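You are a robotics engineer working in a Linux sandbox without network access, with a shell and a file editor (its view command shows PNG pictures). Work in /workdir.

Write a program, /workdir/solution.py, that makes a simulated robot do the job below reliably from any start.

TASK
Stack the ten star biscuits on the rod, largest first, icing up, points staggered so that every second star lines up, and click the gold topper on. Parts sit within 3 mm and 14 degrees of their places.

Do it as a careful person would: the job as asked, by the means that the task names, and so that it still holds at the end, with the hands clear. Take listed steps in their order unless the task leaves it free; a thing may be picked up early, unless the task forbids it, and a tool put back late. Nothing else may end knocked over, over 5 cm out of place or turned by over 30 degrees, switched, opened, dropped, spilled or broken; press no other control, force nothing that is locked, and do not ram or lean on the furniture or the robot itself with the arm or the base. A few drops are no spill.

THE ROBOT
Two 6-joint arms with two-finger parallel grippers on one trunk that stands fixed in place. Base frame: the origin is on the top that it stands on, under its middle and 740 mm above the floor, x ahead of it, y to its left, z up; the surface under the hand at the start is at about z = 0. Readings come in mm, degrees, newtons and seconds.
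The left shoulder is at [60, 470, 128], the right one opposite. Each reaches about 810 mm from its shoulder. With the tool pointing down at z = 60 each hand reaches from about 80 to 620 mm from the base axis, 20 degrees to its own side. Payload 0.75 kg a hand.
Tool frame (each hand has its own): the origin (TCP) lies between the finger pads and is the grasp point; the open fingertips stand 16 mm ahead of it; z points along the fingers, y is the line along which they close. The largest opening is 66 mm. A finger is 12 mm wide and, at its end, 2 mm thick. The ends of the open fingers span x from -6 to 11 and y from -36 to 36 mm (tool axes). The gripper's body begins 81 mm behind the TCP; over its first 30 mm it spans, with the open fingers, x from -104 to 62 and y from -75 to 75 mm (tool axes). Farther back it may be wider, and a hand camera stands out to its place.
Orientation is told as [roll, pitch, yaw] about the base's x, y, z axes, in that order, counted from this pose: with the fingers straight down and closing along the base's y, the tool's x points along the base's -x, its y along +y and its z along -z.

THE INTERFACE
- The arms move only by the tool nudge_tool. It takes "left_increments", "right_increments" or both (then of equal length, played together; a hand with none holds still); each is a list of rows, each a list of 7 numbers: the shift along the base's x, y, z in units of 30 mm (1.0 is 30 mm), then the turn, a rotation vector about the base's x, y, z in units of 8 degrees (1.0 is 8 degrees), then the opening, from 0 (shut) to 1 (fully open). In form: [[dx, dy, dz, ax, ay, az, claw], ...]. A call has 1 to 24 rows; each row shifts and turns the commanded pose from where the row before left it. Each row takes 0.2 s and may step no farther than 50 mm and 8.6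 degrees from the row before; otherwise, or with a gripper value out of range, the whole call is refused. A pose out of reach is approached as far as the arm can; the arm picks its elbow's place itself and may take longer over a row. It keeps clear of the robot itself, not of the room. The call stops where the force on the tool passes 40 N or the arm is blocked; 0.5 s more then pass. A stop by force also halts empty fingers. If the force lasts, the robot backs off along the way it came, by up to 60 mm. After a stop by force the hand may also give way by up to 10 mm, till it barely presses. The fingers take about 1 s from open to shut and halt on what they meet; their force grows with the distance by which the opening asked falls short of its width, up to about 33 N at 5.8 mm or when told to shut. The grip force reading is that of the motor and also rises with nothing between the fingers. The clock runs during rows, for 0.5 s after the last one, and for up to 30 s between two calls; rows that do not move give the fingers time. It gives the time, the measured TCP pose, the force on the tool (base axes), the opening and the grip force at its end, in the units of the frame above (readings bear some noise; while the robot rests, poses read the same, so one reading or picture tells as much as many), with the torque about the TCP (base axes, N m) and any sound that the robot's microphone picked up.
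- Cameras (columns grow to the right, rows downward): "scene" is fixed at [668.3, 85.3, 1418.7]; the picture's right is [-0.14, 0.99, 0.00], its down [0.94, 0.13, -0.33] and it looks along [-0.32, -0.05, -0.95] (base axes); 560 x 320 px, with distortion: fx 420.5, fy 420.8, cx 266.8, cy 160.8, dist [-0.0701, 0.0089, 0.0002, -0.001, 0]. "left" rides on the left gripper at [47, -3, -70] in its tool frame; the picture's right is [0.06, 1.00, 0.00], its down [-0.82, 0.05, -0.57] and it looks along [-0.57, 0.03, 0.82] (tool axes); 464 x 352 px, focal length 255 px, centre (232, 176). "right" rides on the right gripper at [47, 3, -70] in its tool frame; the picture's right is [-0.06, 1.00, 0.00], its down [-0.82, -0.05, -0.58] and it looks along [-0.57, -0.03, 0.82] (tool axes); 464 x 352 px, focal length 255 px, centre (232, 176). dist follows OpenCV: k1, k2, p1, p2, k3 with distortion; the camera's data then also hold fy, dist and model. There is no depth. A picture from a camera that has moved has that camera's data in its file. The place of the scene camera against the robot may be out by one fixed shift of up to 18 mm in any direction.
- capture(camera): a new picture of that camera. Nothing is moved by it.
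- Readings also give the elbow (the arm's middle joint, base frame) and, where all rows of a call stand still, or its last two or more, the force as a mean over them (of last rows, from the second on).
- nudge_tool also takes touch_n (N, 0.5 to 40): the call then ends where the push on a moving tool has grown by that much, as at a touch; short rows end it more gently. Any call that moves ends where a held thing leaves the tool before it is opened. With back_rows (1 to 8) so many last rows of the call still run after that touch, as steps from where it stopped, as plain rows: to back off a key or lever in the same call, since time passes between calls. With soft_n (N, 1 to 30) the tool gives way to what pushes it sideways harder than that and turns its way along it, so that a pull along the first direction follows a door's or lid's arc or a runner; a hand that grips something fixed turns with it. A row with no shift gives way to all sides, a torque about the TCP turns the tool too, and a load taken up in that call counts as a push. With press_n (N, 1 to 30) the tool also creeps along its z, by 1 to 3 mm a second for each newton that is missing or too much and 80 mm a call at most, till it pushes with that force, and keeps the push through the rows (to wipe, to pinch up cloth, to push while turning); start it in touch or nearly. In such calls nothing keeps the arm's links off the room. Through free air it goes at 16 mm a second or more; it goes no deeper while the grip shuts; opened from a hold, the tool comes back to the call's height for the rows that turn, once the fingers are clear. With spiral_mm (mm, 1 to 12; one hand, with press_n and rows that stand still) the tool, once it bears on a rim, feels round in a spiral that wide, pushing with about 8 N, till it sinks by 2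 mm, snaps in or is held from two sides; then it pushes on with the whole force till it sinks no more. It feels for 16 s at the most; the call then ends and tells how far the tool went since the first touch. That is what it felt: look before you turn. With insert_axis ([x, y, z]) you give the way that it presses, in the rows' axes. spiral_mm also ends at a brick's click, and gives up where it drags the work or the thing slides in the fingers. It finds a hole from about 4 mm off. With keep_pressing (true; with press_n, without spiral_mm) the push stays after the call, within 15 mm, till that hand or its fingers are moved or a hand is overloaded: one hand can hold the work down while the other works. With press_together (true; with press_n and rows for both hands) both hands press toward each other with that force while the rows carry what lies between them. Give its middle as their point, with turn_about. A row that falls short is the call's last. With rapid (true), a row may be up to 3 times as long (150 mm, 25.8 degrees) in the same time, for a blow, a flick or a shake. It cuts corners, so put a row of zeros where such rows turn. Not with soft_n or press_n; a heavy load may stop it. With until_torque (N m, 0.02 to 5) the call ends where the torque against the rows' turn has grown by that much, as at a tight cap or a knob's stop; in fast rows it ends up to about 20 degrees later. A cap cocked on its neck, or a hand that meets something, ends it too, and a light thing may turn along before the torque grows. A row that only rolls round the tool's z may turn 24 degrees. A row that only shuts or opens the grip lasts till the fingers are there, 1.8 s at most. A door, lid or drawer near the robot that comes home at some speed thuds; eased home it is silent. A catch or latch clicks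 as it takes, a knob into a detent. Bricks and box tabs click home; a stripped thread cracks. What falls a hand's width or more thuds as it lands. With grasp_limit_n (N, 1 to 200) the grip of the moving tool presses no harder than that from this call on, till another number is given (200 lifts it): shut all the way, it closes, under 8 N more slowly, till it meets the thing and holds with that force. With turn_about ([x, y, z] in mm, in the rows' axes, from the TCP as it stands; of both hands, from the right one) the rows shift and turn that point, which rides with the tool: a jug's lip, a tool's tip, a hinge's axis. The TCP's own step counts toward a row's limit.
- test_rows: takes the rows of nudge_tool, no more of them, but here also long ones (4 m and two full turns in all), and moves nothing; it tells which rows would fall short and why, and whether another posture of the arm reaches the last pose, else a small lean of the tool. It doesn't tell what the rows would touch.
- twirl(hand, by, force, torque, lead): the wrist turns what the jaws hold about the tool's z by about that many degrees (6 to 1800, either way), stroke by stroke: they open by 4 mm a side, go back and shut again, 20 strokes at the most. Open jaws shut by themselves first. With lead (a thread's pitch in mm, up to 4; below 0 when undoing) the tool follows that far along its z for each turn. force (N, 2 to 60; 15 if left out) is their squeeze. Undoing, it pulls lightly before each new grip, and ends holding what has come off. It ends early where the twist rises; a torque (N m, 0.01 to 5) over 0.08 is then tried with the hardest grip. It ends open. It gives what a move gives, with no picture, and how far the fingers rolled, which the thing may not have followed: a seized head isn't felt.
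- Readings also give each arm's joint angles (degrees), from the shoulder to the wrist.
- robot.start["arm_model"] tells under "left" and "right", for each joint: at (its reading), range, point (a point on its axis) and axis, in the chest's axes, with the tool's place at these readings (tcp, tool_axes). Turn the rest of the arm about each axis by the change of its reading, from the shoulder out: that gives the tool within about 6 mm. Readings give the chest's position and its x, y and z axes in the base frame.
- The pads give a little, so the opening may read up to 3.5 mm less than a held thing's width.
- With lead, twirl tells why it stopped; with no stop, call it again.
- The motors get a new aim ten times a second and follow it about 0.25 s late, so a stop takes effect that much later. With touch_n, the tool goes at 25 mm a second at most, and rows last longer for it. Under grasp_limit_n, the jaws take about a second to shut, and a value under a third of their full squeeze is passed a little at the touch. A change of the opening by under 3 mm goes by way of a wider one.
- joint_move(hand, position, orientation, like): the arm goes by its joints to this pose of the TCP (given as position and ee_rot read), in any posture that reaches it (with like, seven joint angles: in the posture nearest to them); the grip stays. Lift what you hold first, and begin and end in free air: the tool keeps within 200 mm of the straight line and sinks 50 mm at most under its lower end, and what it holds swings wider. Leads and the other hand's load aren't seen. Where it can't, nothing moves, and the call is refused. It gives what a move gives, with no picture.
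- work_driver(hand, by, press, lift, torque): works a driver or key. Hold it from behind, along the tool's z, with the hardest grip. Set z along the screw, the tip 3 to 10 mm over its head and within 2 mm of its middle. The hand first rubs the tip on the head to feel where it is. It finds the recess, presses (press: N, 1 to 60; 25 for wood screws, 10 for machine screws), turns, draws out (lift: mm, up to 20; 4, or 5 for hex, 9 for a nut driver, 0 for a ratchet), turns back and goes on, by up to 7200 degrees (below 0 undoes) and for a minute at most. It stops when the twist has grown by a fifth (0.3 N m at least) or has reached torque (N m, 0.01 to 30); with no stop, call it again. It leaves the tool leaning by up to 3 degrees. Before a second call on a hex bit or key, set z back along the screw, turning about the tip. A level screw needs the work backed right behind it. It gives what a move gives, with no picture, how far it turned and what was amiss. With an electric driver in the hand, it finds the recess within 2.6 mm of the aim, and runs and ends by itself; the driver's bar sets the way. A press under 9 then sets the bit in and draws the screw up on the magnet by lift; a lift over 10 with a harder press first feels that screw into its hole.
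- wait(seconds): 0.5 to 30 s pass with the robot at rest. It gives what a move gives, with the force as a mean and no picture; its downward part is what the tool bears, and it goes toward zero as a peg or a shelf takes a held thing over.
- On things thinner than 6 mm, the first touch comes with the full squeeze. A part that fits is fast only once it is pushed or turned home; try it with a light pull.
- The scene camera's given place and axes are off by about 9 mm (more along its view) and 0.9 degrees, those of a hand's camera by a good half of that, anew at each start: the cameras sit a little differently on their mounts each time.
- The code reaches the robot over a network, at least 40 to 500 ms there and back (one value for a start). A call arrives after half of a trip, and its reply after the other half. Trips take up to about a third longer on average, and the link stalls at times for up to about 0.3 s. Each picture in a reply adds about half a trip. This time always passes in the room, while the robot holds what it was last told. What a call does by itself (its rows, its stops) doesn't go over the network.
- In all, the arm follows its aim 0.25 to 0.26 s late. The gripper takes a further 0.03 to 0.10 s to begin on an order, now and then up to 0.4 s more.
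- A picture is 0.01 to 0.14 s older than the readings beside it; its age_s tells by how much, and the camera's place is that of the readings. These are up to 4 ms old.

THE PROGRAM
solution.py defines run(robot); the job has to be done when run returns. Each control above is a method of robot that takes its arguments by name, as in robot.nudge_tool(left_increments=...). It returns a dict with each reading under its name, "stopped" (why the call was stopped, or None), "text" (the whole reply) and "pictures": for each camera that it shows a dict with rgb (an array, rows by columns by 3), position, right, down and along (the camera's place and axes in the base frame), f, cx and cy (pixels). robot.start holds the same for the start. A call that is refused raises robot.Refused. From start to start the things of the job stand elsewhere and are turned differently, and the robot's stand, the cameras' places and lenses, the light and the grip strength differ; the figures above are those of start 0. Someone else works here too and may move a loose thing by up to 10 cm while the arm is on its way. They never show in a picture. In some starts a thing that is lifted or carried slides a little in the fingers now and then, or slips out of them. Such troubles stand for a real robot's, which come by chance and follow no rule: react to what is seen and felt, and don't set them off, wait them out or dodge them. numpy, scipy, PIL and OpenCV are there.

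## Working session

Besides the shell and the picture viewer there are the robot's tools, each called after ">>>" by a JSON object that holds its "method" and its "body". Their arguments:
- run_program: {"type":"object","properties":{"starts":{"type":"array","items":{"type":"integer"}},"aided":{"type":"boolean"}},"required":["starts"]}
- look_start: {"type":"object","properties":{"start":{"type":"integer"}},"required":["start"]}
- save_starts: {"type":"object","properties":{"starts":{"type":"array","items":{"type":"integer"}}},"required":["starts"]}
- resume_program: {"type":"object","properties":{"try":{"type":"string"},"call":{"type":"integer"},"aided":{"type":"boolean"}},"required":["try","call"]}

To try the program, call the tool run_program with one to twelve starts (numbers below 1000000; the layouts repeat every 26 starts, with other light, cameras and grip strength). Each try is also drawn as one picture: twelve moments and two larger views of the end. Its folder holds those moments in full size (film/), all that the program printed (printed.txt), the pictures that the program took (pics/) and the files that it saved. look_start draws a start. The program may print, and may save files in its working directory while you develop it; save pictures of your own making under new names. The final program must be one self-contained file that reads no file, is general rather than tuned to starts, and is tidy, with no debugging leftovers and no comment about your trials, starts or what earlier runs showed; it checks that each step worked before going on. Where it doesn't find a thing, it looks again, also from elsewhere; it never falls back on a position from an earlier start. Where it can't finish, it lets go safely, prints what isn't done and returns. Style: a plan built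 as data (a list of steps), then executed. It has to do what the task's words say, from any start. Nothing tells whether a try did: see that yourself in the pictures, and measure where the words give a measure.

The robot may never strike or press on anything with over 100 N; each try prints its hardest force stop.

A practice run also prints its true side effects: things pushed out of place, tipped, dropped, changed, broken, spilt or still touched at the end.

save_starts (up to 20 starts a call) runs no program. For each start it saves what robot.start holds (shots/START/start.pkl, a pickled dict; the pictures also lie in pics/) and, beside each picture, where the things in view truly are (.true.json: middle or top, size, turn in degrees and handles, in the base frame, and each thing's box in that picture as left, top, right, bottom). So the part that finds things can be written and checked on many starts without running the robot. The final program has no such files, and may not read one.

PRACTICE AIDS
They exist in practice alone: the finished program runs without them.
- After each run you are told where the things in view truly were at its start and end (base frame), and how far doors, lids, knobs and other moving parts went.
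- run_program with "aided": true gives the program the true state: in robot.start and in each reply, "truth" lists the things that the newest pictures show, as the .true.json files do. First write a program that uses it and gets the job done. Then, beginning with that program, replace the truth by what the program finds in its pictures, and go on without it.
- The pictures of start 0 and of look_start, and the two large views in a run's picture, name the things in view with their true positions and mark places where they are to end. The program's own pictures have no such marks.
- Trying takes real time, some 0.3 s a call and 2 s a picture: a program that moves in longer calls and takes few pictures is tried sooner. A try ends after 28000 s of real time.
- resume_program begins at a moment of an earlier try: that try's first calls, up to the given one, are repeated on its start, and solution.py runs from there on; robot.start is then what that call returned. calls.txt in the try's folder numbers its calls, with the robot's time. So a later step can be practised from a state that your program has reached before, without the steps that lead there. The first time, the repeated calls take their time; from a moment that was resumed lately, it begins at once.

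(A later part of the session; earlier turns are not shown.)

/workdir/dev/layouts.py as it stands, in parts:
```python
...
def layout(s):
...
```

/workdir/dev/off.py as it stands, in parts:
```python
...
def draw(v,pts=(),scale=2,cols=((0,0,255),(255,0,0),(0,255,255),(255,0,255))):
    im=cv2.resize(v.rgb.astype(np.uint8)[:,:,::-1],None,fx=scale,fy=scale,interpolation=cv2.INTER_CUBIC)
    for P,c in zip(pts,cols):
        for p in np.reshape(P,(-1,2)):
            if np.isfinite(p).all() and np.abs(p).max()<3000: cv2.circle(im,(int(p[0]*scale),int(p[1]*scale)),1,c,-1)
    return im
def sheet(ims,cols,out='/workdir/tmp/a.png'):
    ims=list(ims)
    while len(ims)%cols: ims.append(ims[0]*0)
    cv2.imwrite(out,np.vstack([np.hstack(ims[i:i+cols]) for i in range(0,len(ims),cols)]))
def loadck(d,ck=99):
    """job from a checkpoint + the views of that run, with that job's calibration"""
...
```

```bash
cd /workdir && sed -n 1,290p src/g_job.py
```

```text
# ---------------------------------------------------------------- the job

# Azimuth, radius and height of the tool from its shoulder, then its swivel, lean and side tilt.
SURVEY = [(-5, 200, 280, 20, -15, 0), (-5, 190, 290, -35, -15, -15), (25, 410, 300, 35, -15, 15),
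          (35, 430, 240, -35, 20, 0), (40, 440, 300, -35, -10, -15), (45, 560, 220, 0, 25, 0),
          (40, 450, 230, 35, 20, 0), (80, 280, 230, 20, -25, -15), (85, 260, 250, -35, -20, 15),
          (85, 200, 310, -20, 20, 0), (80, 230, 290, -35, -20, -15), (35, 200, 310, 35, -20, 15)]
PARKED = (0, 260, 250, 0, 0, 0)
SQUEEZE = 200.0
HOLE_BEYOND = 0.6    # a held part's hole lies this much farther from the camera than its outline suggests
TRIES = 8


def polar_posture(arm, azimuth, radius, height, swivel, lean, tilt):
    sense = arm.chain.sense
    position = arm.chain.shoulder * [1, 1, 0] + radius * direction(sense * azimuth) + [0, 0, height]
    return arm.chain.inverse(pose(position, hand_turn(sense * (azimuth + swivel), lean) @ spin([sense * tilt, 0, 0])))


def turned(frame, angle):
    return frame @ flat_pose(0, 0, 0, angle)


def raised(frame, height):
    return shifted(frame, [0, 0, height])


def yaw_of(frame):
    return bearing(frame[:3, 0])


def levelled(frame):
    return flat_pose(*frame[:3, 3], yaw_of(frame))


def around(frame, reach=4):
    """Guesses on a small grid round a pose."""
    return [shifted(frame, [dx, dy, 0]) for dx, dy in product((0, -reach, reach), repeat=2)]


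def strain(postures):
    """How awkward postures are: a stretched elbow, a straight or twisted wrist."""
    postures = np.array(postures)
    return ((np.maximum(0, 50 - postures[:, 2].min()) / 12) ** 2 + (np.maximum(0, 35 - postures[:, 4].min()) / 12) ** 2
            + (np.abs(postures[:, 5]).max() / 60) ** 2)


class Job:
    def __init__(self, robot):
        self.robot = robot
        self.arms = [Arm(robot, side) for side in ("left", "right")]
        self.room = Room(self.arms)
        self.stars = [Star(k) for k in range(STARS)]
        self.topper = Topper()
        self.last_seen = {}    # where each part was before it went missing
        self.vacated = []      # places on the table from which parts were taken

    # -------- looking

    def park(self, arm):
        posture = polar_posture(arm, *PARKED)
        if np.abs(arm.angles - posture).max() > 5:
            self.room.go(arm, posture)

    def make_way(self, arm):
        for other in self.arms:
            if other is not arm:
                self.park(other)

    def sweep(self, arm):
        views = []
        for place in SURVEY:
            arm.travel(polar_posture(arm, *place))
            views.append(arm.look())
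        self.park(arm)
        return views

    def survey(self):
        """Looks over the table, calibrates both arms on the stars and maps all things."""
        for arm in self.arms:
            self.park(arm)
        sweeps = [self.sweep(arm) for arm in self.arms]
        fingers = [find_fingers(arm, views) for arm, views in zip(self.arms, sweeps)]
        seen = [[star for view in views for star in flat_stars(view)] for views in sweeps]
        for arm, errors, sightings in zip(self.arms, fingers, seen):
            for reach in (55, 30):
                adjust([arm], [errors], group(sightings, reach))
        adjust(self.arms, fingers, group(sum(seen, []), 60))
        known = self.identify(sum(seen, []))
        adjust(self.arms, fingers, list(known.values()), [star.notch for star in known])
        views = sum(sweeps, [])
        for star, sightings in known.items():
            self.room.loose[star] = max(sightings, key=lambda s: s.share - s.misfit).frame
        self.room.tip = find_rod(views)
        topper = find_topper(views)
        if topper is not None:
            self.room.loose[self.topper] = topper

    def star_of(self, size):
        """The star whose icing has notches of this radius, or None."""
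        star = min(self.stars, key=lambda s: abs(s.notch - size))
        return star if abs(star.notch - size) < 0.9 else None

    def identify(self, sightings):
        """The sightings of each star, told by its size."""
        known = {}
        for members in sorted(group(sightings, 20), key=len, reverse=True):
            star, place = self.star_of(np.median([sighting.place[3] for sighting in members])), members[0].place
            if star and star not in known and in_reach(place) and all(
                    np.linalg.norm(place[:2] - other[0].place[:2]) > 30 for other in known.values()):
                known[star] = members
        return known

    def outlooks(self, point):
        """Pictures from all over the table, beginning with those that show a point best."""
        def aside(option):
            arm, posture = option
            spot = carry(np.linalg.inv(arm.tool(posture) @ arm.mount()), point)
            return np.linalg.norm(spot - spot[2] * np.array([0, -0.2, 1])) + 0.5 * abs(spot[2])

        for change in ([0, 0, 0, 0, 0, 0], [8, 0, 0, -10, 0, 0]):
            options = [(arm, polar_posture(arm, *np.add(place, change))) for arm in self.arms for place in SURVEY]
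            for arm, posture in sorted([option for option in options if option[1] is not None], key=aside):
                self.make_way(arm)
                self.room.go(arm, posture)
                yield arm.look()

    def on_stack(self, view, part):
        """The pose of a part if a picture shows it at its place on the rod, else None."""
        guesses = [flat_pose(*self.room.tip[:2], part.seat, yaw) for yaw in range(0, part.period, 6)]
        frame, share = locate(part, [view], guesses, [3, 3, 3, 2, 2, 8])
        return frame if share > 0.6 and np.linalg.norm(frame[:3, 3] - guesses[0][:3, 3]) < 6 else None

    def find(self, part):
        """Looks for a part that has gone missing, and notes all stars that show on the way."""
        views = []
        for view in self.outlooks(self.last_seen.get(part, self.room.tip * [1, 1, 0])):
            views.append(view)
            for sighting in flat_stars(view):
                star = self.star_of(sighting.place[3])
                if star and star not in self.room.stack and in_reach(sighting.place):
                    self.room.loose[star] = sighting.frame
            if part is self.topper:
                frame, places = find_topper(views), self.room.loose
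            else:
                frame, places = self.on_stack(view, part), self.room.stack
            if frame is not None:
                places[part] = frame
            if part in self.room.loose or part in self.room.stack:
                return
        raise Trouble(f"{part.name} is nowhere to be seen")

    # -------- planning

    def at_rod(self, frame):
        return np.linalg.norm(frame[:2, 3] - self.room.tip[:2]) < 10

    def ways(self, arm, part, frames, tools):
        """Those of a part's frames, the best first and with their cost, at which the hand can take all poses."""
        pieces = hand_pieces(part.opening)
        found = []
        for frame in frames:
            postures = [arm.posture(frame @ tool) for tool in tools]
            if all(posture is not None for posture in postures):
                gap = self.room.clearance(arm, postures, pieces, [part, *(self.room.stack if self.at_rod(frame) else ())]).min()
                if gap > 0.5:
                    found.append((strain(postures) + (np.maximum(0, 12 - gap) / 4) ** 2, frame))
        return sorted(found, key=lambda way: way[0])

    def right_yaw(self, star):
        """A star's turn on the rod that staggers it against those below."""
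        turns = [np.exp(5j * np.radians(yaw_of(self.room.stack[below]) + 36 * (star.k - below.k)))
                 for below in self.stars[:star.k]]
        return np.angle(sum(turns), deg=True) / 5

    def ways_on(self, arm, part, grasp, yaws=None):
        """The ways in which an arm can bring a part down the rod to its seat."""
        if yaws is None:
            free = part is self.topper or part.k == 0
            yaws = range(0, 360, 15) if free else self.right_yaw(part) + np.arange(0, 360, 72)
        seats = [flat_pose(*self.room.tip[:2], part.seat, yaw) for yaw in yaws]
        tools = [raised(grasp, height) for height in np.linspace(0, ROD_TOP + 25 - part.seat, 4)]
        return self.ways(arm, part, seats, tools + part.exits())

    def choose(self, part, place):
        """The arm, the part's frame and the lean with which the part is best taken to the rod."""
        frames = [turned(place, angle) for angle in range(0, 360, part.period)]
        options = []
        for lean, arm in product(sorted(part.leans, key=lambda lean: abs(lean - part.lean)), self.arms):
            grasp, oddness = part.grasp(lean), ((lean - part.lean) / 8) ** 2
            if any(option[0] < oddness for option in options):
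                break
            tools = [raised(tool, height) for tool in (grasp, part.gate(lean)) for height in (0, 45)]
            picks = self.ways(arm, part, frames, tools)
            if picks:
                puts = self.ways_on(arm, part, grasp)
                cost = picks[0][0] + (puts[0][0] if puts else 1000) + oddness
                options.append((cost, arm, picks[0][1], lean))
        if not options:
            raise Trouble(f"no arm reaches {part.name}")
        return min(options, key=lambda option: option[0])[1:]

    # -------- picking

    def sight(self, arm, part, frame):
        """The pose of a part that lies level, from a new picture."""
        found, share = locate(part, [arm.look()], around(frame), [6, 6, 1.0, 0.4, 0.4, 10])
        if share < 0.6:
            self.lose(part, frame)
            raise Trouble(f"{part.name} is not where it was")
        return levelled(found)

    def lose(self, part, frame):
        self.last_seen[part] = frame[:3, 3] * [1, 1, 0]
        self.room.loose.pop(part, None)
        self.room.stack.pop(part, None)

    def feel(self, arm, view=None):
        """Measures how the hand holds its part; returns the part's pose."""
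        view = view or arm.look()
        frame, share = locate(arm.part, [view], [view.tool @ arm.held], arm.part.play)
        if share < 0.7:
            pivot = pose(TIP_FRONT - [0, 0, 3])
            guesses = [raised(view.tool @ pivot @ pose(turn=spin([roll, pitch, 0])) @ np.linalg.inv(pivot) @ arm.held, up)
                       for up in range(-8, 9, 2) for roll in (-5, 0, 5) for pitch in range(-30, 31, 6)]
            other, better = locate(arm.part, [view], guesses, 1.5 * np.array(arm.part.play))
            if better > share + 0.1:
                frame, share = other, better
        if share < 0.5:
            raise Trouble(f"{arm.part.name} is not in the hand as it was")
        arm.held = np.linalg.inv(view.tool) @ frame
        return frame

    def watch(self, arm, star, frame):
        """A star's pose while the fingers are at it, and the height of their front corners in it."""
        view = arm.look()
        frame, share = locate(star, [view], around(frame), [3, 3, 3, 5, 5, 5])
        if share < 0.5:
            raise Trouble(f"{star.name} is not between the fingers")
        return frame, carry(np.linalg.inv(frame) @ view.tool, TIP_FRONT)[2]

    def enter(self, arm, star, frame, lean):
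        """Brings the fingertips down into two notches of a star, anew where they land on it."""
        gate, drift = star.gate(lean), np.zeros(3)
        for _ in range(10):
            arm.poise(frame @ gate, TIP_BACK, 13)
            frame = self.sight(arm, star, frame)
            arm.plunge(frame @ gate, TIP_BACK, -4.5)
            if star.k < 2:
                frame = self.sight(arm, star, frame)
            arm.centre(shifted(frame @ gate, -drift), TIP_BACK, max(0.5, (star.opening - star.span) / 7))
            if any(arm.plunge(frame @ gate, TIP_BACK, 3.0) > 1.5 for _ in range(2)):
                return frame
            drift += arm.miss(frame @ gate, TIP_BACK)[:3] * [-0.4, -0.4, 0]
        raise Trouble(f"the fingers keep landing on {star.name}")

    def wedge(self, arm, star, frame, lean):
        """Draws the fingertips back over a tight star until their front corners drop into its notches too."""
        arm.glide(frame @ star.fingers_at(9, 8, lean), 1.5)
        for extra in range(5):
            frame, height = self.watch(arm, star, frame)
            frame = levelled(frame)
            if height < THICK - 1.3:
                return frame
            for behind in (9, 13 + 1.5 * extra):
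                arm.glide(frame @ star.fingers_at(behind, 5.0 - 0.8 * extra, lean), 1.5)
        raise Trouble(f"the fingers do not go into the notches of {star.name}")

    def pick(self, part):
        """Takes a part from the table, or off the rod, and returns the arm that holds it."""
        place = {**self.room.loose, **self.room.stack}[part]
        arm, frame, lean = self.choose(part, place)
        self.make_way(arm)
        arm.claw = 1.0
        self.room.go(arm, arm.posture(raised(frame @ part.gate(lean), 45)))
        frame = self.sight(arm, part, frame)
        arm.claw = part.opening / OPENING
        if part is self.topper:
            arm.glide(frame @ part.gate(lean))
            frame = self.sight(arm, part, frame)
        else:
            frame = self.enter(arm, part, frame, lean)
        if part.tight:
            frame = self.wedge(arm, part, frame, lean)
        else:
            arm.glide(raised(frame @ part.grasp(lean), 1.5), 2.5)
            arm.plunge(frame @ part.grasp(lean), TIP_BACK, 0)
        arm.grip(0, grasp_limit_n=SQUEEZE)
```

```bash
cd /workdir && sed -n 290,560p src/g_job.py
```

```text
        arm.grip(0, grasp_limit_n=SQUEEZE)
        arm.part, arm.held = part, np.linalg.inv(arm.tool()) @ frame
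        if part in self.room.loose:
            self.vacated.append(frame[:2, 3])
        self.lose(part, frame)
        self.lift(arm)
        self.feel(arm)
        return arm

    def lift(self, arm):
        """Raises a held part clear of the table, or of the rod if it is on it."""
        frame = arm.tool() @ arm.held
        rise = (ROD_TOP + 17 if self.at_rod(frame) else 45) - frame[2, 3]
        if rise > 3:
            arm.glide(raised(arm.tool(), rise), 6)

    # -------- letting go

    def unwedge(self, arm, star, frame):
        """Leans the open hand back until its fingers come out of a tight star."""
        for lean in (47, 52, 57):
            arm.glide(frame @ star.fingers_at(6.0, 5.8, lean), 1.5)
            arm.glide(frame @ star.fingers_at(2.5, 9, lean), 1.5)
            arm.glide(frame @ star.fingers_at(3.0, 19, lean), 3)
            found, share = locate(star, [arm.look()], [raised(frame, up) for up in range(0, 16, 3)], [3, 3, 3, 5, 5, 5])
            if share > 0.5 and found[2, 3] < frame[2, 3] + 5:
                return
        raise Trouble(f"{star.name} sticks in the open fingers")

    def back_off(self, arm):
        arm.glide(raised(arm.tool(), 16), 4)
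        arm.glide(arm.tool() @ pose([0, 0, -45]))

    def let_go(self, arm, places):
        """Opens the fingers, notes where the part is left and draws the hand clear."""
        part, frame = arm.part, levelled(arm.tool() @ arm.held)
        arm.grip(part.opening)
        if part.tight:
            self.unwedge(arm, part, frame)
        arm.part, places[part] = None, frame
        self.back_off(arm)

    def set_down(self, arm):
        """Puts the held part on a free place of the table."""
        part, grasp = arm.part, np.linalg.inv(arm.held)
        balls = self.room.obstacles()
        spots = [spot + shift for spot in self.vacated for shift in product((0, -25, 25), repeat=2)]
        radius = np.linalg.norm(part.corners[:, :2], axis=1).max()
        frames = [flat_pose(*spot, 0, yaw) for spot in spots for yaw in range(0, 360, 30)
                  if (np.linalg.norm(balls[:, :2] - spot, axis=1) - balls[:, 3]).min() > radius + 10]
        ways = self.ways(arm, part, frames, [grasp, raised(grasp, 45)] + part.exits())
        if not ways:
            raise Trouble(f"there is no place to put {part.name} down")
        frame = ways[0][1]
        self.room.go(arm, arm.posture(raised(frame @ grasp, 45)))
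        self.feel(arm)
        goal = frame @ np.linalg.inv(arm.held)
        arm.poise(goal, arm.held[:3, 3], 8)
        arm.plunge(goal, arm.held[:3, 3], 1.0)
        self.let_go(arm, self.room.loose)

    # -------- stacking

    def on_rod(self, arm, yaw, height):
        """The tool's pose that holds its part level on the rod's axis."""
        return flat_pose(*self.room.tip[:2], height, yaw) @ pose([-HOLE_BEYOND, 0, 0]) @ np.linalg.inv(arm.held)

    def viewpoint(self, arm, yaw, side):
        """A posture to one side of the rod from which its tip shows past the part in the hand."""
        lens = np.linalg.inv(arm.mount())
        pieces = [carry(lens @ arm.held, piece) for piece in arm.part.pieces]
        covers = [ConvexHull(piece[:, :2] / piece[:, 2:]).equations for piece in pieces]
        body = hand_pieces(arm.width) + [carry(arm.held, arm.part.corners)]
        options = product(range(40, 120, 5), range(-40, 31, 5), range(0, 41, 10), (32, 50, 68))
        for height, ahead, inward, aside in sorted(options, key=lambda o: o[0] + abs(o[1] + 5) + 2 * o[2] + 1.5 * o[3]):
            goal = shifted(self.on_rod(arm, yaw, ROD_TOP + height), spin([0, 0, yaw]) @ [ahead, aside * side, 0])
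            goal = shifted(goal, -inward * direction(bearing(goal[:3, 3] - arm.chain.shoulder)))
            tip = carry(lens @ np.linalg.inv(goal), self.room.tip)
            tip /= tip[2]
            if tip[1] > -0.56 and abs(tip[0]) < 0.7 and all((cover @ tip).max() > 0.07 for cover in covers):
                posture = arm.posture(goal)
                if posture is not None and self.room.clearance(arm, [posture], body)[0] > 8:
                    return posture
        raise Trouble(f"the {arm.side} camera gets no view of the rod")

    def aim(self, arm, yaw):
        """Looks at the rod's tip from both sides."""
        views = []
        for side in (-1, 1):
            self.room.go(arm, self.viewpoint(arm, yaw, side))
            views.append(arm.look())
            self.feel(arm, views[-1])
        tip, share = fit_rod(views, self.room.tip, [4, 4, 2], min(70, ROD_TOP - arm.part.seat - 4))
        if share < 0.5:
            raise Trouble("the rod is not where it was")
        self.room.tip = tip

    def probe(self, arm, goal):
        """Lowers the part onto the rod's tip by small steps; False as soon as it tips up or stops."""
        hole, before = arm.held[:3, 3], arm.held
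        for depth in (2.5, 4.5, 9.0):
            arm.plunge(goal, hole, depth)
            reached = self.room.tip[2] - self.feel(arm)[2, 3]
            slip = difference(arm.held, before)
            if reached > 3.5:
                return True
            if np.linalg.norm(slip[3:]) > 2.5 or np.linalg.norm(slip[:2]) > 2 or reached < depth - 3.5:
                break
        return False

    def thread(self, arm, yaw):
        """Feels the part's hole onto the rod's tip, always at the likeliest spot not yet tried."""
        spots = np.array(list(product(np.arange(-7, 7.1, 0.25), np.arange(-7, 7.1, 0.25), [0])))
        odds = (1 + (spots[:, 0] / 3) ** 2 + (spots[:, 1] / 2) ** 2) ** -3
        turn, top = spin([0, 0, yaw]), self.room.tip[2]
        for _ in range(12):
            if not self.ways_on(arm, arm.part, np.linalg.inv(arm.held), [yaw]):
                break
            spot = spots[ndimage.gaussian_filter(odds.reshape(57, 57), 4).argmax()]
            arm.poise(shifted(self.on_rod(arm, yaw, top), turn @ spot), arm.held[:3, 3], 15)
            self.feel(arm)
            goal, hole = shifted(self.on_rod(arm, yaw, top), turn @ spot), arm.held[:3, 3]
            arm.plunge(goal, hole, -5.5)
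            arm.centre(goal, hole, 0.6)
            if self.probe(arm, goal):
                return
            landed = spot - turn.T @ arm.miss(goal, hole)[:3] * [1, 1, 0]
            odds *= 1 - 0.9 * np.exp(-(np.linalg.norm(spots - landed, axis=1) / 1.9) ** 4)
            arm.glide(raised(arm.tool(), 10))
        raise Trouble(f"{arm.part.name} does not go onto the rod")

    def lower(self, arm, yaw):
        """Guides a threaded star down the rod until it rests on the stack."""
        if not self.ways_on(arm, arm.part, np.linalg.inv(arm.held), [yaw]):
            raise Trouble(f"{arm.part.name} has shifted in the fingers")
        seat = arm.part.seat + self.room.tip[2] - ROD_TOP
        height = (arm.tool() @ arm.held)[2, 3]
        for height in np.linspace(height, seat + 5, 2 + int(max(0, height - seat) / 45))[1:]:
            arm.glide(self.on_rod(arm, yaw, height), 5)
            self.feel(arm)
        if arm.plunge(self.on_rod(arm, yaw, seat), arm.held[:3, 3], 0.0) < -5:
            raise Trouble(f"{arm.part.name} sticks on the rod")

    def fetch(self, part):
        """Brings a part onto the rod's tip; returns the arm that holds it and the part's turn."""
        arm = next((arm for arm in self.arms if arm.part), None) or self.pick(part)
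        ways = self.ways_on(arm, part, np.linalg.inv(arm.held))
        if not ways:
            self.set_down(arm)
            raise Trouble(f"{part.name} has to be gripped anew")
        yaw = yaw_of(ways[0][1])
        self.make_way(arm)
        self.aim(arm, yaw)
        arm.sounds = ""
        self.thread(arm, yaw)
        return arm, yaw

    def missing(self, part):
        return part not in {*self.room.loose, *self.room.stack, *(arm.part for arm in self.arms)}

    def stack(self, k):
        """Puts a star on the rod and checks that it lies there as it should."""
        star = self.stars[k]
        if self.missing(star):
            self.find(star)
        if star not in self.room.stack or not self.sits(star):
            arm, yaw = self.fetch(star)
            self.lower(arm, yaw)
            self.let_go(arm, self.room.stack)
            frame = self.on_stack(arm.look(), star)
            if frame is None:
                self.lose(star, self.room.stack[star])
                raise Trouble(f"{star.name} does not show on the stack")
            self.room.stack[star] = frame
        if not self.sits(star):
            raise Trouble(f"{star.name} is not staggered")

    def sits(self, star):
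        return star.k == 0 or abs(wrap(yaw_of(self.room.stack[star]) - self.right_yaw(star), 72)) < 7

    def crown(self):
        """Presses the topper onto the rod until it clicks, and checks that it stays there."""
        if self.missing(self.topper):
            self.find(self.topper)
        if not any(self.clicked(arm) for arm in self.arms):
            arm, yaw = self.fetch(self.topper)
            for depth in np.arange(9, 18, 1.5):
                if not self.clicked(arm):
                    arm.plunge(self.on_rod(arm, yaw, self.room.tip[2]), arm.held[:3, 3], depth)
            if not self.clicked(arm):
                raise Trouble("the topper does not click")
        arm = next(arm for arm in self.arms if self.clicked(arm))
        if arm.part:
            self.let_go(arm, self.room.stack)
        if self.on_stack(arm.look(), self.topper) is None:
            arm.sounds = ""
            self.lose(self.topper, self.room.stack[self.topper])
            raise Trouble("the topper does not show on the rod")

    def clicked(self, arm):
        """Whether the topper was heard to click in this hand."""
        ours = arm.part is self.topper or self.topper in self.room.stack
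        return ours and ("snap" in arm.sounds or "click" in arm.sounds)

    def withdraw(self):
        """Puts down what a hand still holds and takes both hands clear."""
        for arm in self.arms:
            if arm.part:
                self.set_down(arm)
            self.park(arm)

    # -------- getting over troubles

    def holds(self, arm):
        """Whether the part is still between the fingers."""
        arm.grip(0)
        if arm.width < arm.part.span * 0.7 - 4:
            return False
        try:
            self.feel(arm)
        except Trouble:
            return False
        return True

    def recover(self):
        """Takes stock of the hands and brings them into free air."""
        for arm in self.arms:
            if self.clicked(arm):
                continue
            if arm.part and self.holds(arm):
                self.lift(arm)
                continue
            if arm.part:
                self.lose(arm.part, arm.tool() @ arm.held)
                arm.grip(arm.part.opening)
                arm.part = None
            if arm.tool()[2, 3] < ROD_TOP + 45:
                self.back_off(arm)

    def attempt(self, step, *arguments):
        """Does a step of the plan, anew after each trouble; returns whether it is done."""
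        for count in range(TRIES):
            try:
                if count:
                    self.recover()
                getattr(self, step)(*arguments)
                return True
            except (Trouble, self.robot.Refused) as trouble:
                print(f"{step}: {trouble}")
        return False


PLAN = [("survey",), *[("stack", k) for k in range(STARS)], ("crown",), ("withdraw",)]


def run(robot):
    job = Job(robot)
    for step, *arguments in PLAN:
        if not job.attempt(step, *arguments):
            return
```

```bash
cd /workdir && cat dev/drive.py dev/off.py dev/wrap.py dev/show.py dev/lg.sh dev/dry.py tmp/t9.py; ls runs | tail -20
```

```text
"""dev driver: logging + checkpoints around the real program"""
import os; os.environ.setdefault('OMP_NUM_THREADS','1')
import sys,pickle,functools,traceback,time,numpy as np
import wrap
np.set_printoptions(precision=2,suppress=True,linewidth=200)
def instrument(m,robot,out):
    def log(*a): print(f'[{robot.n}]',*a,file=out); out.flush()
    def brief(F): return np.r_[F[:3,3],m.spin_of(F[:3,:3]@m.spin([0,0,-m.bearing(F[:3,0])]))[:2],m.bearing(F[:3,0])]
    def after(obj,name,fn):
        f=getattr(obj,name)
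        @functools.wraps(f)
        def g(*a,**k):
            r=f(*a,**k)
            try: fn(r,*a,**k)
            except Exception as e: log('logfail',name,repr(e))
            return r
        setattr(obj,name,g)
    def loc(r,shape,views,*a,**k):
        v=views[-1]; H=np.linalg.inv(v.tool)@r[0]; lev=m.hand_turn(0,24)
        log('  locate',shape.name,brief(r[0]).round(1),'%.2f'%r[1],'in hand',brief(m.pose((0,0,0),lev)@H).round(1),'w',v.width)
    after(m,'locate',loc)
    after(m,'fit_rod',lambda r,views,g,*a,**k:log('  rod',r[0],'share %.2f'%r[1],len(views)))
    def err(arm,goal):
        T=arm.tool();p=arm.held[:3,3] if arm.part else m.TIP_FRONT;B=m.spin([0,0,-m.bearing(-goal[:3,0])])
        return np.r_[B@(m.carry(T,p)-m.carry(goal,p)),B@m.difference(T,goal)[3:]]
    after(m.Arm,'glide',lambda r,arm,goal,*a,**k:log(' glide z=%.1f'%goal[2,3],'err',err(arm,goal).round(1),'F',arm.force))
    def err2(arm,goal,p):
        B=m.spin([0,0,-m.bearing(-goal[:3,0])]); e=-arm.miss(goal,p); return np.r_[B@e[:3],B@e[3:]].round(1)
    after(m.Arm,'centre',lambda r,arm,goal,p,*a,**k:log(' centre','err',err2(arm,goal,p),'q',arm.angles.round(0)))
    after(m.Arm,'plunge',lambda r,arm,goal,p,d:log(' plunge %.1f'%d,'err',err2(arm,goal,p),'F',arm.force))
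    after(m.Arm,'grip',lambda r,arm,w,**k:log(' grip %.1f'%w,'->',arm.width,arm.reply[arm.side+'_grip_force']))
    def ch(r,job,part,*a,**k): log('choose',part.name,r[0].side,brief(r[1]),'lean',r[2])
    after(m.Job,'choose',ch)
    after(m.Job,'probe',lambda r,job,arm,g:log('PROBE',arm.part.name,arm.side,r))
    fol=m.Arm.follow; rec=open('follow.pkl','wb')
    def follow(arm,postures,**k):
        b,l=arm.angles.copy(),arm.lag.copy(); fol(arm,postures,**k)
        if arm.reply.get('heard'): log('HEARD',arm.reply['heard'])
        rows=robot.last.get(arm.side+'_increments'); pickle.dump(dict(n=robot.n,side=arm.side,before=b,lag=l,path=np.array(postures),after=arm.angles,lag2=arm.lag,F=arm.force,load=arm.chain.load(b),held=bool(arm.part)),rec); rec.flush()
    m.Arm.follow=follow
    init=m.Trouble.__init__
    def ti(s,*a): init(s,*a); log('TROUBLE',*a)
    m.Trouble.__init__=ti
    return log
def drive(robot,plan=None,resume=None,patch=None):
    """resume=(run dir, step index)"""
    m=wrap.build(True); robot=wrap.Logged(robot); out=open('log.txt','w'); log=instrument(m,robot,out); m.log=log
    if patch: patch(m)
    first=0
    if resume:
        first=resume[1]; robot.n,job=pickle.load(open(f'/workdir/runs/{resume[0]}/ck{first}.pkl','rb')); job.robot=robot
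        for a in job.arms: a.robot=robot
        for st in job.stars: st.__init__(st.k)
        for key,val in dict(last_seen={},vacated=[]).items(): vars(job).setdefault(key,val)
    else: job=m.Job(robot)
    for i,(step,*args) in list(enumerate(plan(m) if plan else m.PLAN))[first:]:
        pickle.dump((robot.n,job),open(f'ck{i}.pkl','wb')); log('=== step',i,step if isinstance(step,str) else '',args)
        try:
            if callable(step): step(job,*args)
            elif hasattr(job,'attempt'):
                if not job.attempt(step,*args): break
            else: getattr(job,step)(*args)
        except Exception as e:
            traceback.print_exc(file=out); print('failed at',step,args,repr(e)); break
    pickle.dump((robot.n,job),open(f'ck99.pkl','wb'))
    out.close()
import sys,pickle; sys.path.insert(0,'/workdir/dev')
import wrap; m=wrap.build(); import numpy as np, cv2
from layouts import layout
np.set_printoptions(precision=2,suppress=True,linewidth=170)
class R: pass
def load(d):
    rep=wrap.replies(d); r=R(); r.start=rep[0][2]
    arms={s:m.Arm(r,s) for s in('left','right')}; views=[]
    for i,(name,kw,x) in enumerate(rep[1:],1):
        if name=='capture':
            if kw['camera']=='scene': continue
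            a=arms[kw['camera']]; v=m.View(a,x['pictures'][a.side],a.angles); v.n=i; views.append(v)
        elif 'left_position' in x:
            for a in arms.values():
                if a.side+'_increments' in kw or name=='wait': a.read(x)
    return r,arms,views
def draw(v,pts=(),scale=2,cols=((0,0,255),(255,0,0),(0,255,255),(255,0,255))):
    im=cv2.resize(v.rgb.astype(np.uint8)[:,:,::-1],None,fx=scale,fy=scale,interpolation=cv2.INTER_CUBIC)
    for P,c in zip(pts,cols):
        for p in np.reshape(P,(-1,2)):
            if np.isfinite(p).all() and np.abs(p).max()<3000: cv2.circle(im,(int(p[0]*scale),int(p[1]*scale)),1,c,-1)
    return im
def sheet(ims,cols,out='/workdir/tmp/a.png'):
    ims=list(ims)
    while len(ims)%cols: ims.append(ims[0]*0)
    cv2.imwrite(out,np.vstack([np.hstack(ims[i:i+cols]) for i in range(0,len(ims),cols)]))
def loadck(d,ck=99):
    """job from a checkpoint + the views of that run, with that job's calibration"""
    _,job=pickle.load(open(f'/workdir/runs/{d}/ck{ck}.pkl','rb')); rep=wrap.replies('/workdir/runs/'+d); views={}
    first=min(int(l[1:l.index(']')]) for l in open(f'/workdir/runs/{d}/log.txt') if l[0]=='[')
    arms={a.side:a for a in job.arms}
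    for i,(name,kw,x) in enumerate(rep):
        if name=='capture':
            if kw['camera']=='scene': continue
            a=arms[kw['camera']]; p=x['pictures'][a.side]; views[first+i]=m.View(a,p,a.angles)
        elif 'left_position' in x:
            for a in arms.values(): a.read(x)
    return job,views
"""dev harness: logs replies, builds main from src/*.py"""
import glob,pickle,time,types,sys,os
def source(): return ''.join(open(f).read() for f in sorted(glob.glob('/workdir/src/*.py')))
def build(save=False):
    m=types.ModuleType('main'); sys.modules['main']=m; s=source()
    path='/workdir/tmp/main_built.py'
    if save: path=os.path.abspath('main_built.py')
    open(path,'w').write(s); exec(compile(s,path,'exec'),m.__dict__); return m
class Logged:
    def __init__(s,robot): s._r=robot; s.start=robot.start; s.Refused=robot.Refused; s.n=0; s.f=open('replies.pkl','wb'); pickle.dump(('start',{},robot.start),s.f)
    def __getattr__(s,name):
        if name.startswith('__'): raise AttributeError(name)
        fn=getattr(s._r,name)
        def call(**kw):
            r=fn(**kw); s.n+=1; s.last=kw; pickle.dump((name,kw,r),s.f); s.f.flush(); return r
        return call
    def __reduce__(s): return (str,('robot',))
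def replies(d):
    f=open(d+'/replies.pkl','rb'); out=[]
    while True:
        try: out.append(pickle.load(f))
        except EOFError: return out
import sys; sys.path.insert(0,'/workdir/dev')
from off import *
job,views=loadck(sys.argv[1]); cols=int(sys.argv[2]); sc=float(sys.argv[3])
ims=[]
for n in map(int,sys.argv[4:]):
    im=cv2.resize(views[n].rgb.astype(np.uint8)[:,:,::-1],None,fx=sc,fy=sc,interpolation=cv2.INTER_CUBIC); cv2.putText(im,str(n),(5,18),0,.6,(0,0,255),2); ims.append(im)
sheet(ims,cols)
#!/bin/sh
# lg.sh RUN [from [to]] : compact log
grep -v '^ *\(File\|~\|\^\)' /workdir/runs/$1*/log.txt | sed 's/  */ /g; s/\[ /[/g; s/ \]/]/g' | awk -v a=${2:-0} -v b=${3:-99999} '{n=substr($1,2)+0; if (substr($1,1,1)!="[" || (n>=a && n<=b)) print}' | cut -c1-150
"""planner dry run on the true layouts"""
import sys,time; sys.path.insert(0,'/workdir/dev')
from off import *
def dry(s):
    r=R(); r.start=pickle.load(open(f'/workdir/shots/{s}/start.pkl','rb')); job=m.Job(r); L=layout(s); room=job.room; out=[]; worst=[99]
    def travel(arm,*ps):
        pieces=m.hand_pieces(arm.width)+([m.carry(arm.held,arm.part.corners)] if arm.part else [])
        c=[arm.angles,*ps]; path=np.vstack([np.linspace(a,b,20) for a,b in zip(c,c[1:])])
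        if room.tip is not None: worst[0]=min(worst[0],room.clearance(arm,path,pieces).min())
        arm.angles=np.array(ps[-1])
    m.Arm.travel=travel
    for a in job.arms: a.angles=m.polar_posture(a,*m.PARKED)
    for k in range(10):
        if k not in L: return print(s,'star',k,'unknown')
        room.loose[job.stars[k]]=m.flat_pose(L[k][0],L[k][1],0,L[k][2])
    t=L['star topper']; room.loose[job.topper]=m.flat_pose(t[0],t[1],0,t[2]); room.tip=np.r_[L['biscuit tree stand'][:2],153.]
    for part in job.stars+[job.topper]:
        try:
            worst[0]=99; t0=time.process_time()
            arm,frame,lean=job.choose(part,room.loose[part]); job.make_way(arm); arm.width=66
            room.go(arm,arm.posture(m.raised(frame@part.gate(lean),45)))
            arm.part,arm.held=part,np.linalg.inv(part.grasp(lean)); del room.loose[part]; arm.width=part.span; arm.claw=0
            arm.angles=arm.posture(m.raised(frame@part.grasp(lean),45))
            ways=job.ways_on(arm,part,part.grasp(lean))
            if not ways: raise m.Trouble('no way on')
            yaw=m.yaw_of(ways[0][1])
            for side in (-1,1): room.go(arm,job.viewpoint(arm,yaw,side))
            out.append(f'{arm.side[0]}{lean}'+(f'(gap {worst[0]:.0f})' if worst[0]<8 else '')+(f'(cost {ways[0][0]:.0f})' if ways[0][0]>4 else '')+(f'({time.process_time()-t0:.0f}s)' if time.process_time()-t0>4 else ''))
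        except m.Trouble as e:
            out.append(f'[{part.name}: {e}]'); room.loose.pop(part,None); yaw=0 if part is job.topper or not part.k else job.right_yaw(part); ways=None
        room.stack[part]=m.flat_pose(*room.tip[:2],part.seat,yaw)
        if ways: arm.angles=arm.posture(m.raised(room.stack[part]@part.grasp(lean),16)@m.pose([0,0,-45]))
        arm.part=None; arm.width=part.opening
    print(s,*out,flush=True)
if __name__=='__main__':
    for s in map(int,sys.argv[1:]): dry(s)
import sys; sys.path.insert(0,'/workdir/dev')
from off import *
ims=[]
for d,ck,pairs in (('038_start10',1,[(222,224),(273,275)]),('038_start2',1,[(192,194),(198,200)])):
    job,views=loadck(d,ck); print(d,job.room.tip,[(a.side,a.calibration.round(1)) for a in job.arms])
    for ns in pairs:
        vs=[views[n] for n in ns]; print(vs[0].focal)
        tip,sh=m.fit_rod(vs,job.room.tip,[4,4,2],70); print(tip,sh)
        for v in vs:
            c=v.project(job.room.tip); ax=lambda t:v.project(t-np.linspace(0,60,13)[:,None]*[0,0,1])
            im=draw(v,[ax(job.room.tip),ax(tip)],4); x0=int(np.clip(c[0]-40,0,464-80)); y0=int(np.clip(c[1]-60,0,352-90)); ims.append(im[y0*4:y0*4+360,x0*4:x0*4+320])
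sheet(ims,4)
022_start1
023_start1
024_start1
025_start1
026_start1
027_start1
028_start1
029_start1
030_start1
031_start1
032_start1
033_start1
034_start1
035_start1
036_start1
037_start1
038_start10
038_start2
038_start3
038_start7
```

View /workdir/start0/pics/000_scene.png

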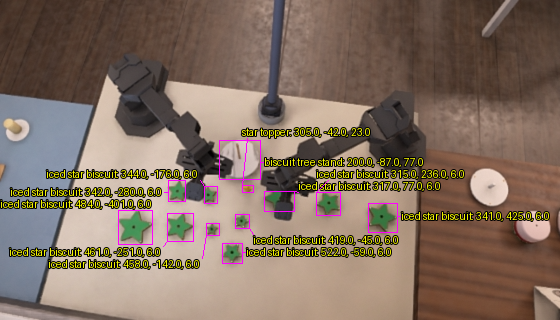

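```bash
cd /workdir && ls runs/038_start10 && sh dev/lg.sh 038_start10 | grep -E 'rod|TROUBLE|choose|===' | head -70; cat dev/layouts.py; python3 -c "
import sys; sys.path.insert(0,'dev')
from layouts import layout
for s in range(26):
    L=layout(s); print(s,[round(x) for x in L['biscuit tree stand'][:2]], [round(x) for x in L[0][:2]] if 0 in L else None, [round(x) for x in L['star topper'][:2]] if 'star topper' in L else None, [k for k in L if not isinstance(k,int) and k not in ('biscuit tree stand','star topper')])
"
```

```text
calls.txt
ck0.pkl
ck1.pkl
ck2.pkl
ck3.pkl
ck99.pkl
film
film.png
follow.pkl
log.txt
main_built.py
pics
printed.txt
replies.pkl
solution.py
[0] === step 0 survey []
[52] TROUBLE the left camera does not show the fingers
[102] TROUBLE the left camera does not show the fingers
[152] TROUBLE the left camera does not show the fingers
[202] === step 1 stack [0]
[202] choose star 1 right [59.02 -276.41 0. 0. 0. 6.71] lean 27
[224] rod [266.58 -32.03 158.26] share 0.54 2
[249] TROUBLE star 1 sticks in the open fingers
[255] === step 2 stack [1]
[255] choose star 2 right [182.55 190.64 0. 0. 0. 91.09] lean 30
[275] rod [265.28 -35.35 164.5] share 0.39 2
[275] TROUBLE the rod is not where it was
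[281] rod [265.13 -34.69 169.05] share 0.58 2
[301] === step 3 stack [2]
[301] choose star 3 left [421.7 305.21 0. 0. 0. 9.41] lean 30
[317] rod [266.61 -36.65 169.05] share 0.26 2
[317] TROUBLE the rod is not where it was
[323] rod [266.8 -36.52 169.05] share 0.29 2
[323] TROUBLE the rod is not where it was
[329] rod [266.39 -36.59 169.05] share 0.25 2
[329] TROUBLE the rod is not where it was
[335] rod [266.13 -36.01 169.05] share 0.22 2
[335] TROUBLE the rod is not where it was
import json,numpy as np
def layout(s):
    T={}
    for cam in ('scene','left','right'):
        for t in json.load(open(f'/workdir/shots/{s}/pics/000_{cam}.true.json'))['things']:
            n=t['name']
            if n=='iced star biscuit':
                k=int(round((116-t['size'][0])/8.35)); R=61-4.4*k; a=np.radians(t['yaw']+90)
                T[k]=(t['centre'][0]-0.08*R*np.cos(a),t['centre'][1]-0.08*R*np.sin(a),t['yaw']+90)
            else: T[n]=(t['centre'][0],t['centre'][1],t['yaw'])
    return T
0 [200, -87] [489, -401] [305, -42] []
1 [263, 5] [306, -341] [-30, 93] []
2 [211, -15] [238, -336] [200, 108] []
3 [185, 23] [111, -270] [256, -207] []
4 [210, -28] [84, -188] [187, -176] []
5 [198, -62] [235, -456] [194, -271] []
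6 [251, 28] [44, -305] [86, 180] []
7 [293, 105] [176, -214] [216, 417] []
8 [328, -113] [107, -123] [190, 93] []
9 [243, 57] [146, -319] [86, 151] []
10 [264, -29] [57, -276] [248, -230] []
11 [260, 40] [311, -364] [572, 205] []
12 [196, -40] [106, -324] [85, 157] []
13 [238, -64] [270, -455] [380, 354] []
14 [268, -31] [314, -295] [108, 196] []
15 [286, 33] [152, -305] [71, 188] []
16 [290, -25] [259, -462] [303, 163] []
17 [257, -20] [244, -340] [103, -45] []
18 [261, -4] [57, -290] [110, -54] []
19 [269, 73] [29, -226] [429, 306] []
20 [276, -72] [233, -422] [163, 63] []
21 [302, -60] [584, -365] [95, 10] []
22 [174, 16] [95, -308] [297, 99] []
23 [254, -110] [270, -427] [390, 250] []
24 [247, -31] [230, -339] [-20, 107] []
25 [165, 78] [39, -298] [298, 160] []
```

```bash
cd /workdir && cat > tmp/t10.py <<'E'
import sys; sys.path.insert(0,'/workdir/dev')
from off import *
ims=[]
for d,ck,ns in (('038_start10',1,[222,224,273,275,315,317]),('038_start2',1,[192,194,198,200]),('038_start3',1,[])):
    job,views=loadck(d,ck)
    for n in ns:
        v=views[n]; im=draw(v,[],1); cv2.putText(im,str(n),(5,18),0,.6,(0,0,255),2); ims.append(im)
sheet(ims[:9],3)
E
python3 tmp/t10.py; sh dev/lg.sh 038_start3 100 140
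```

```text
[101] centre err [-0.4 2.5 3.9 -1.3 -0.5 -0.7] q [108. -2. 146. -43. 56. 136.]
[102] plunge 3.0 err [0.1 -0.2 -2.2 -3.1 -1. -0.5] F [-0.4 -5.8 7.7]
[103] glide z=25.9 err [0.2 0.1 1. 0.2 0. -0.2] F [-2. 8.4 -3.7]
[104] locate star 1 [125.6 -248. -1.2 0.2 -0.2 4.3] 1.00 in hand [16.1 -0.4 -29.1 -0.1 2.7 -0.9] w 66.1
[105] glide z=23.1 err [1. 0.8 1.6 -0.3 -0.1 0.9] F [0.1 -13.1 20.8]
[106] glide z=23.1 err [2. 0.4 -0.2 -0.2 -0.5 -0.2] F [4.3 1.5 9.7]
[107] locate star 1 [122.7 -247.9 -1.5 0.1 -0.2 4.1] 1.00 in hand [16.6 -0. -25.4 0.2 3.3 -0.] w 66.2
[108] grip 0.0 -> 65.5 21.8
[109] glide z=69.3 err [-2.8 0.3 -2.2 -0.2 0.5 -0.4] F [-0.6 1.4 -9.8]
[110] locate star 1 [119.5 -247.9 43. -0.1 0.1 3.7] 0.96 in hand [16.7 0. -25.3 0.2 3.2 -0.] w 65.5
[113] locate star 1 [210. 24.7 221.7 -3.9 -0.1 120.1] 0.91 in hand [15.7 0.1 -26. 0.4 5.2 0.] w 65.5
[115] locate star 1 [157.3 0.5 232.9 0.1 -0.3 120.5] 1.00 in hand [15.7 0. -26. 0.5 5.3 0.1] w 65.5
[115] rod [180.55 19.39 154.17] share 0.82 2
[116] glide z=193.6 err [-1.1 2.9 -3.7 0.6 0.2 0.1] F [-0.5 -0.4 3.]
[117] locate star 1 [177.6 13.3 165.4 -0.5 0.3 120.] 1.00 in hand [15.7 0. -26.1 0.3 5.3 -0.] w 65.5
[118] plunge -5.5 err [-2.4 4.3 4.5 0.9 0.4 -0.2] F [-3.3 -5.1 -1.]
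[120] centre err [0.3 0.5 5.7 0. -0.3 -0.7] q [65. 14. 85. 28. 63. -61.]
[121] plunge 2.5 err [1.2 0.2 -0.6 0.6 -0.1 -0.6] F [0.7 0.8 4.8]
[122] locate star 1 [180. 19.8 153.5 -0.3 0.5 119.3] 0.96 in hand [15.7 0.1 -26.1 0.3 5.4 -0.] w 65.5
[123] plunge 4.5 err [1.7 0.3 -5.7 1.1 0.1 -0.6] F [-0.9 -2.7 1.1]
[124] locate star 1 [179.7 20.2 148.4 -0.7 0.8 119.4] 1.00 in hand [15.7 0.1 -26.1 0.3 5.4 0.] w 65.5
[124] PROBE star 1 right True
[125] glide z=132.8 err [0.9 0.4 1.9 -0.1 -0.3 -0.4] F [0.1 4.8 6.4]
[126] locate star 1 [180.1 19.5 110.3 0.5 0.2 119.6] 0.98 in hand [15.8 0.1 -26.1 0.2 5.2 -0.] w 65.5
[127] glide z=92.8 err [1. 0.5 2.7 -0.1 -0.7 -0.] F [2.7 6.6 7.4]
[128] locate star 1 [179.8 19.8 71.6 2.1 1.2 120.] 0.95 in hand [16.3 -0. -25.4 0.3 3.4 -0.] w 65.5
[129] glide z=52.6 err [4. -0.8 22.6 -1.6 -1.6 0.3] F [0.4 -2.5 24.3]
[130] locate star 1 [177.9 23.4 49.3 -1.1 -2.3 120.5] 0.02 in hand [17.5 1. -27. 0.5 7.2 0.3] w 65.9
[130] locate star 1 [179.9 21. 65.7 10.4 3.8 120.5] 0.95 in hand [16. -0. -10.4 -0.1 -5.8 -0.1] w 65.9
[131] plunge 0.0 err [5.1 1.4 16.7 0.1 -9.7 -0.5] F [0.4 2.5 20.]
[131] TROUBLE star 1 sticks on the rod
[132] grip 0.0 -> 64.4 19.1
[133] locate star 1 [180.8 18.2 39.6 7.8 5.6 117.9] 0.06 in hand [10.1 -1. -9.7 0.8 -5.6 -1.6] w 64.4
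[133] locate star 1 [166.3 38.5 41. 3.2 7.2 122.] 0.18 in hand [34.9 1.5 -10. 4.4 -2.4 2.4] w 64.4
[133] TROUBLE star 1 is not in the hand as it was
[134] grip 66.0 -> 65.7 0.2
[135] glide z=56.9 err [-3.9 3.5 -13.8 1.6 1.5 -0.2] F [0.7 5.2 -9.5]
[136] glide z=83.9 err [1.8 6.5 -9. 1.2 0.7 0.3] F [-3.2 5.8 -9.6]
[139] locate star 1 [180.5 19.4 22. 0. 0. 0.] 0.00 in hand [302.8 -0.9 -265.3 0.1 -5. 67.2] w 65.8
```

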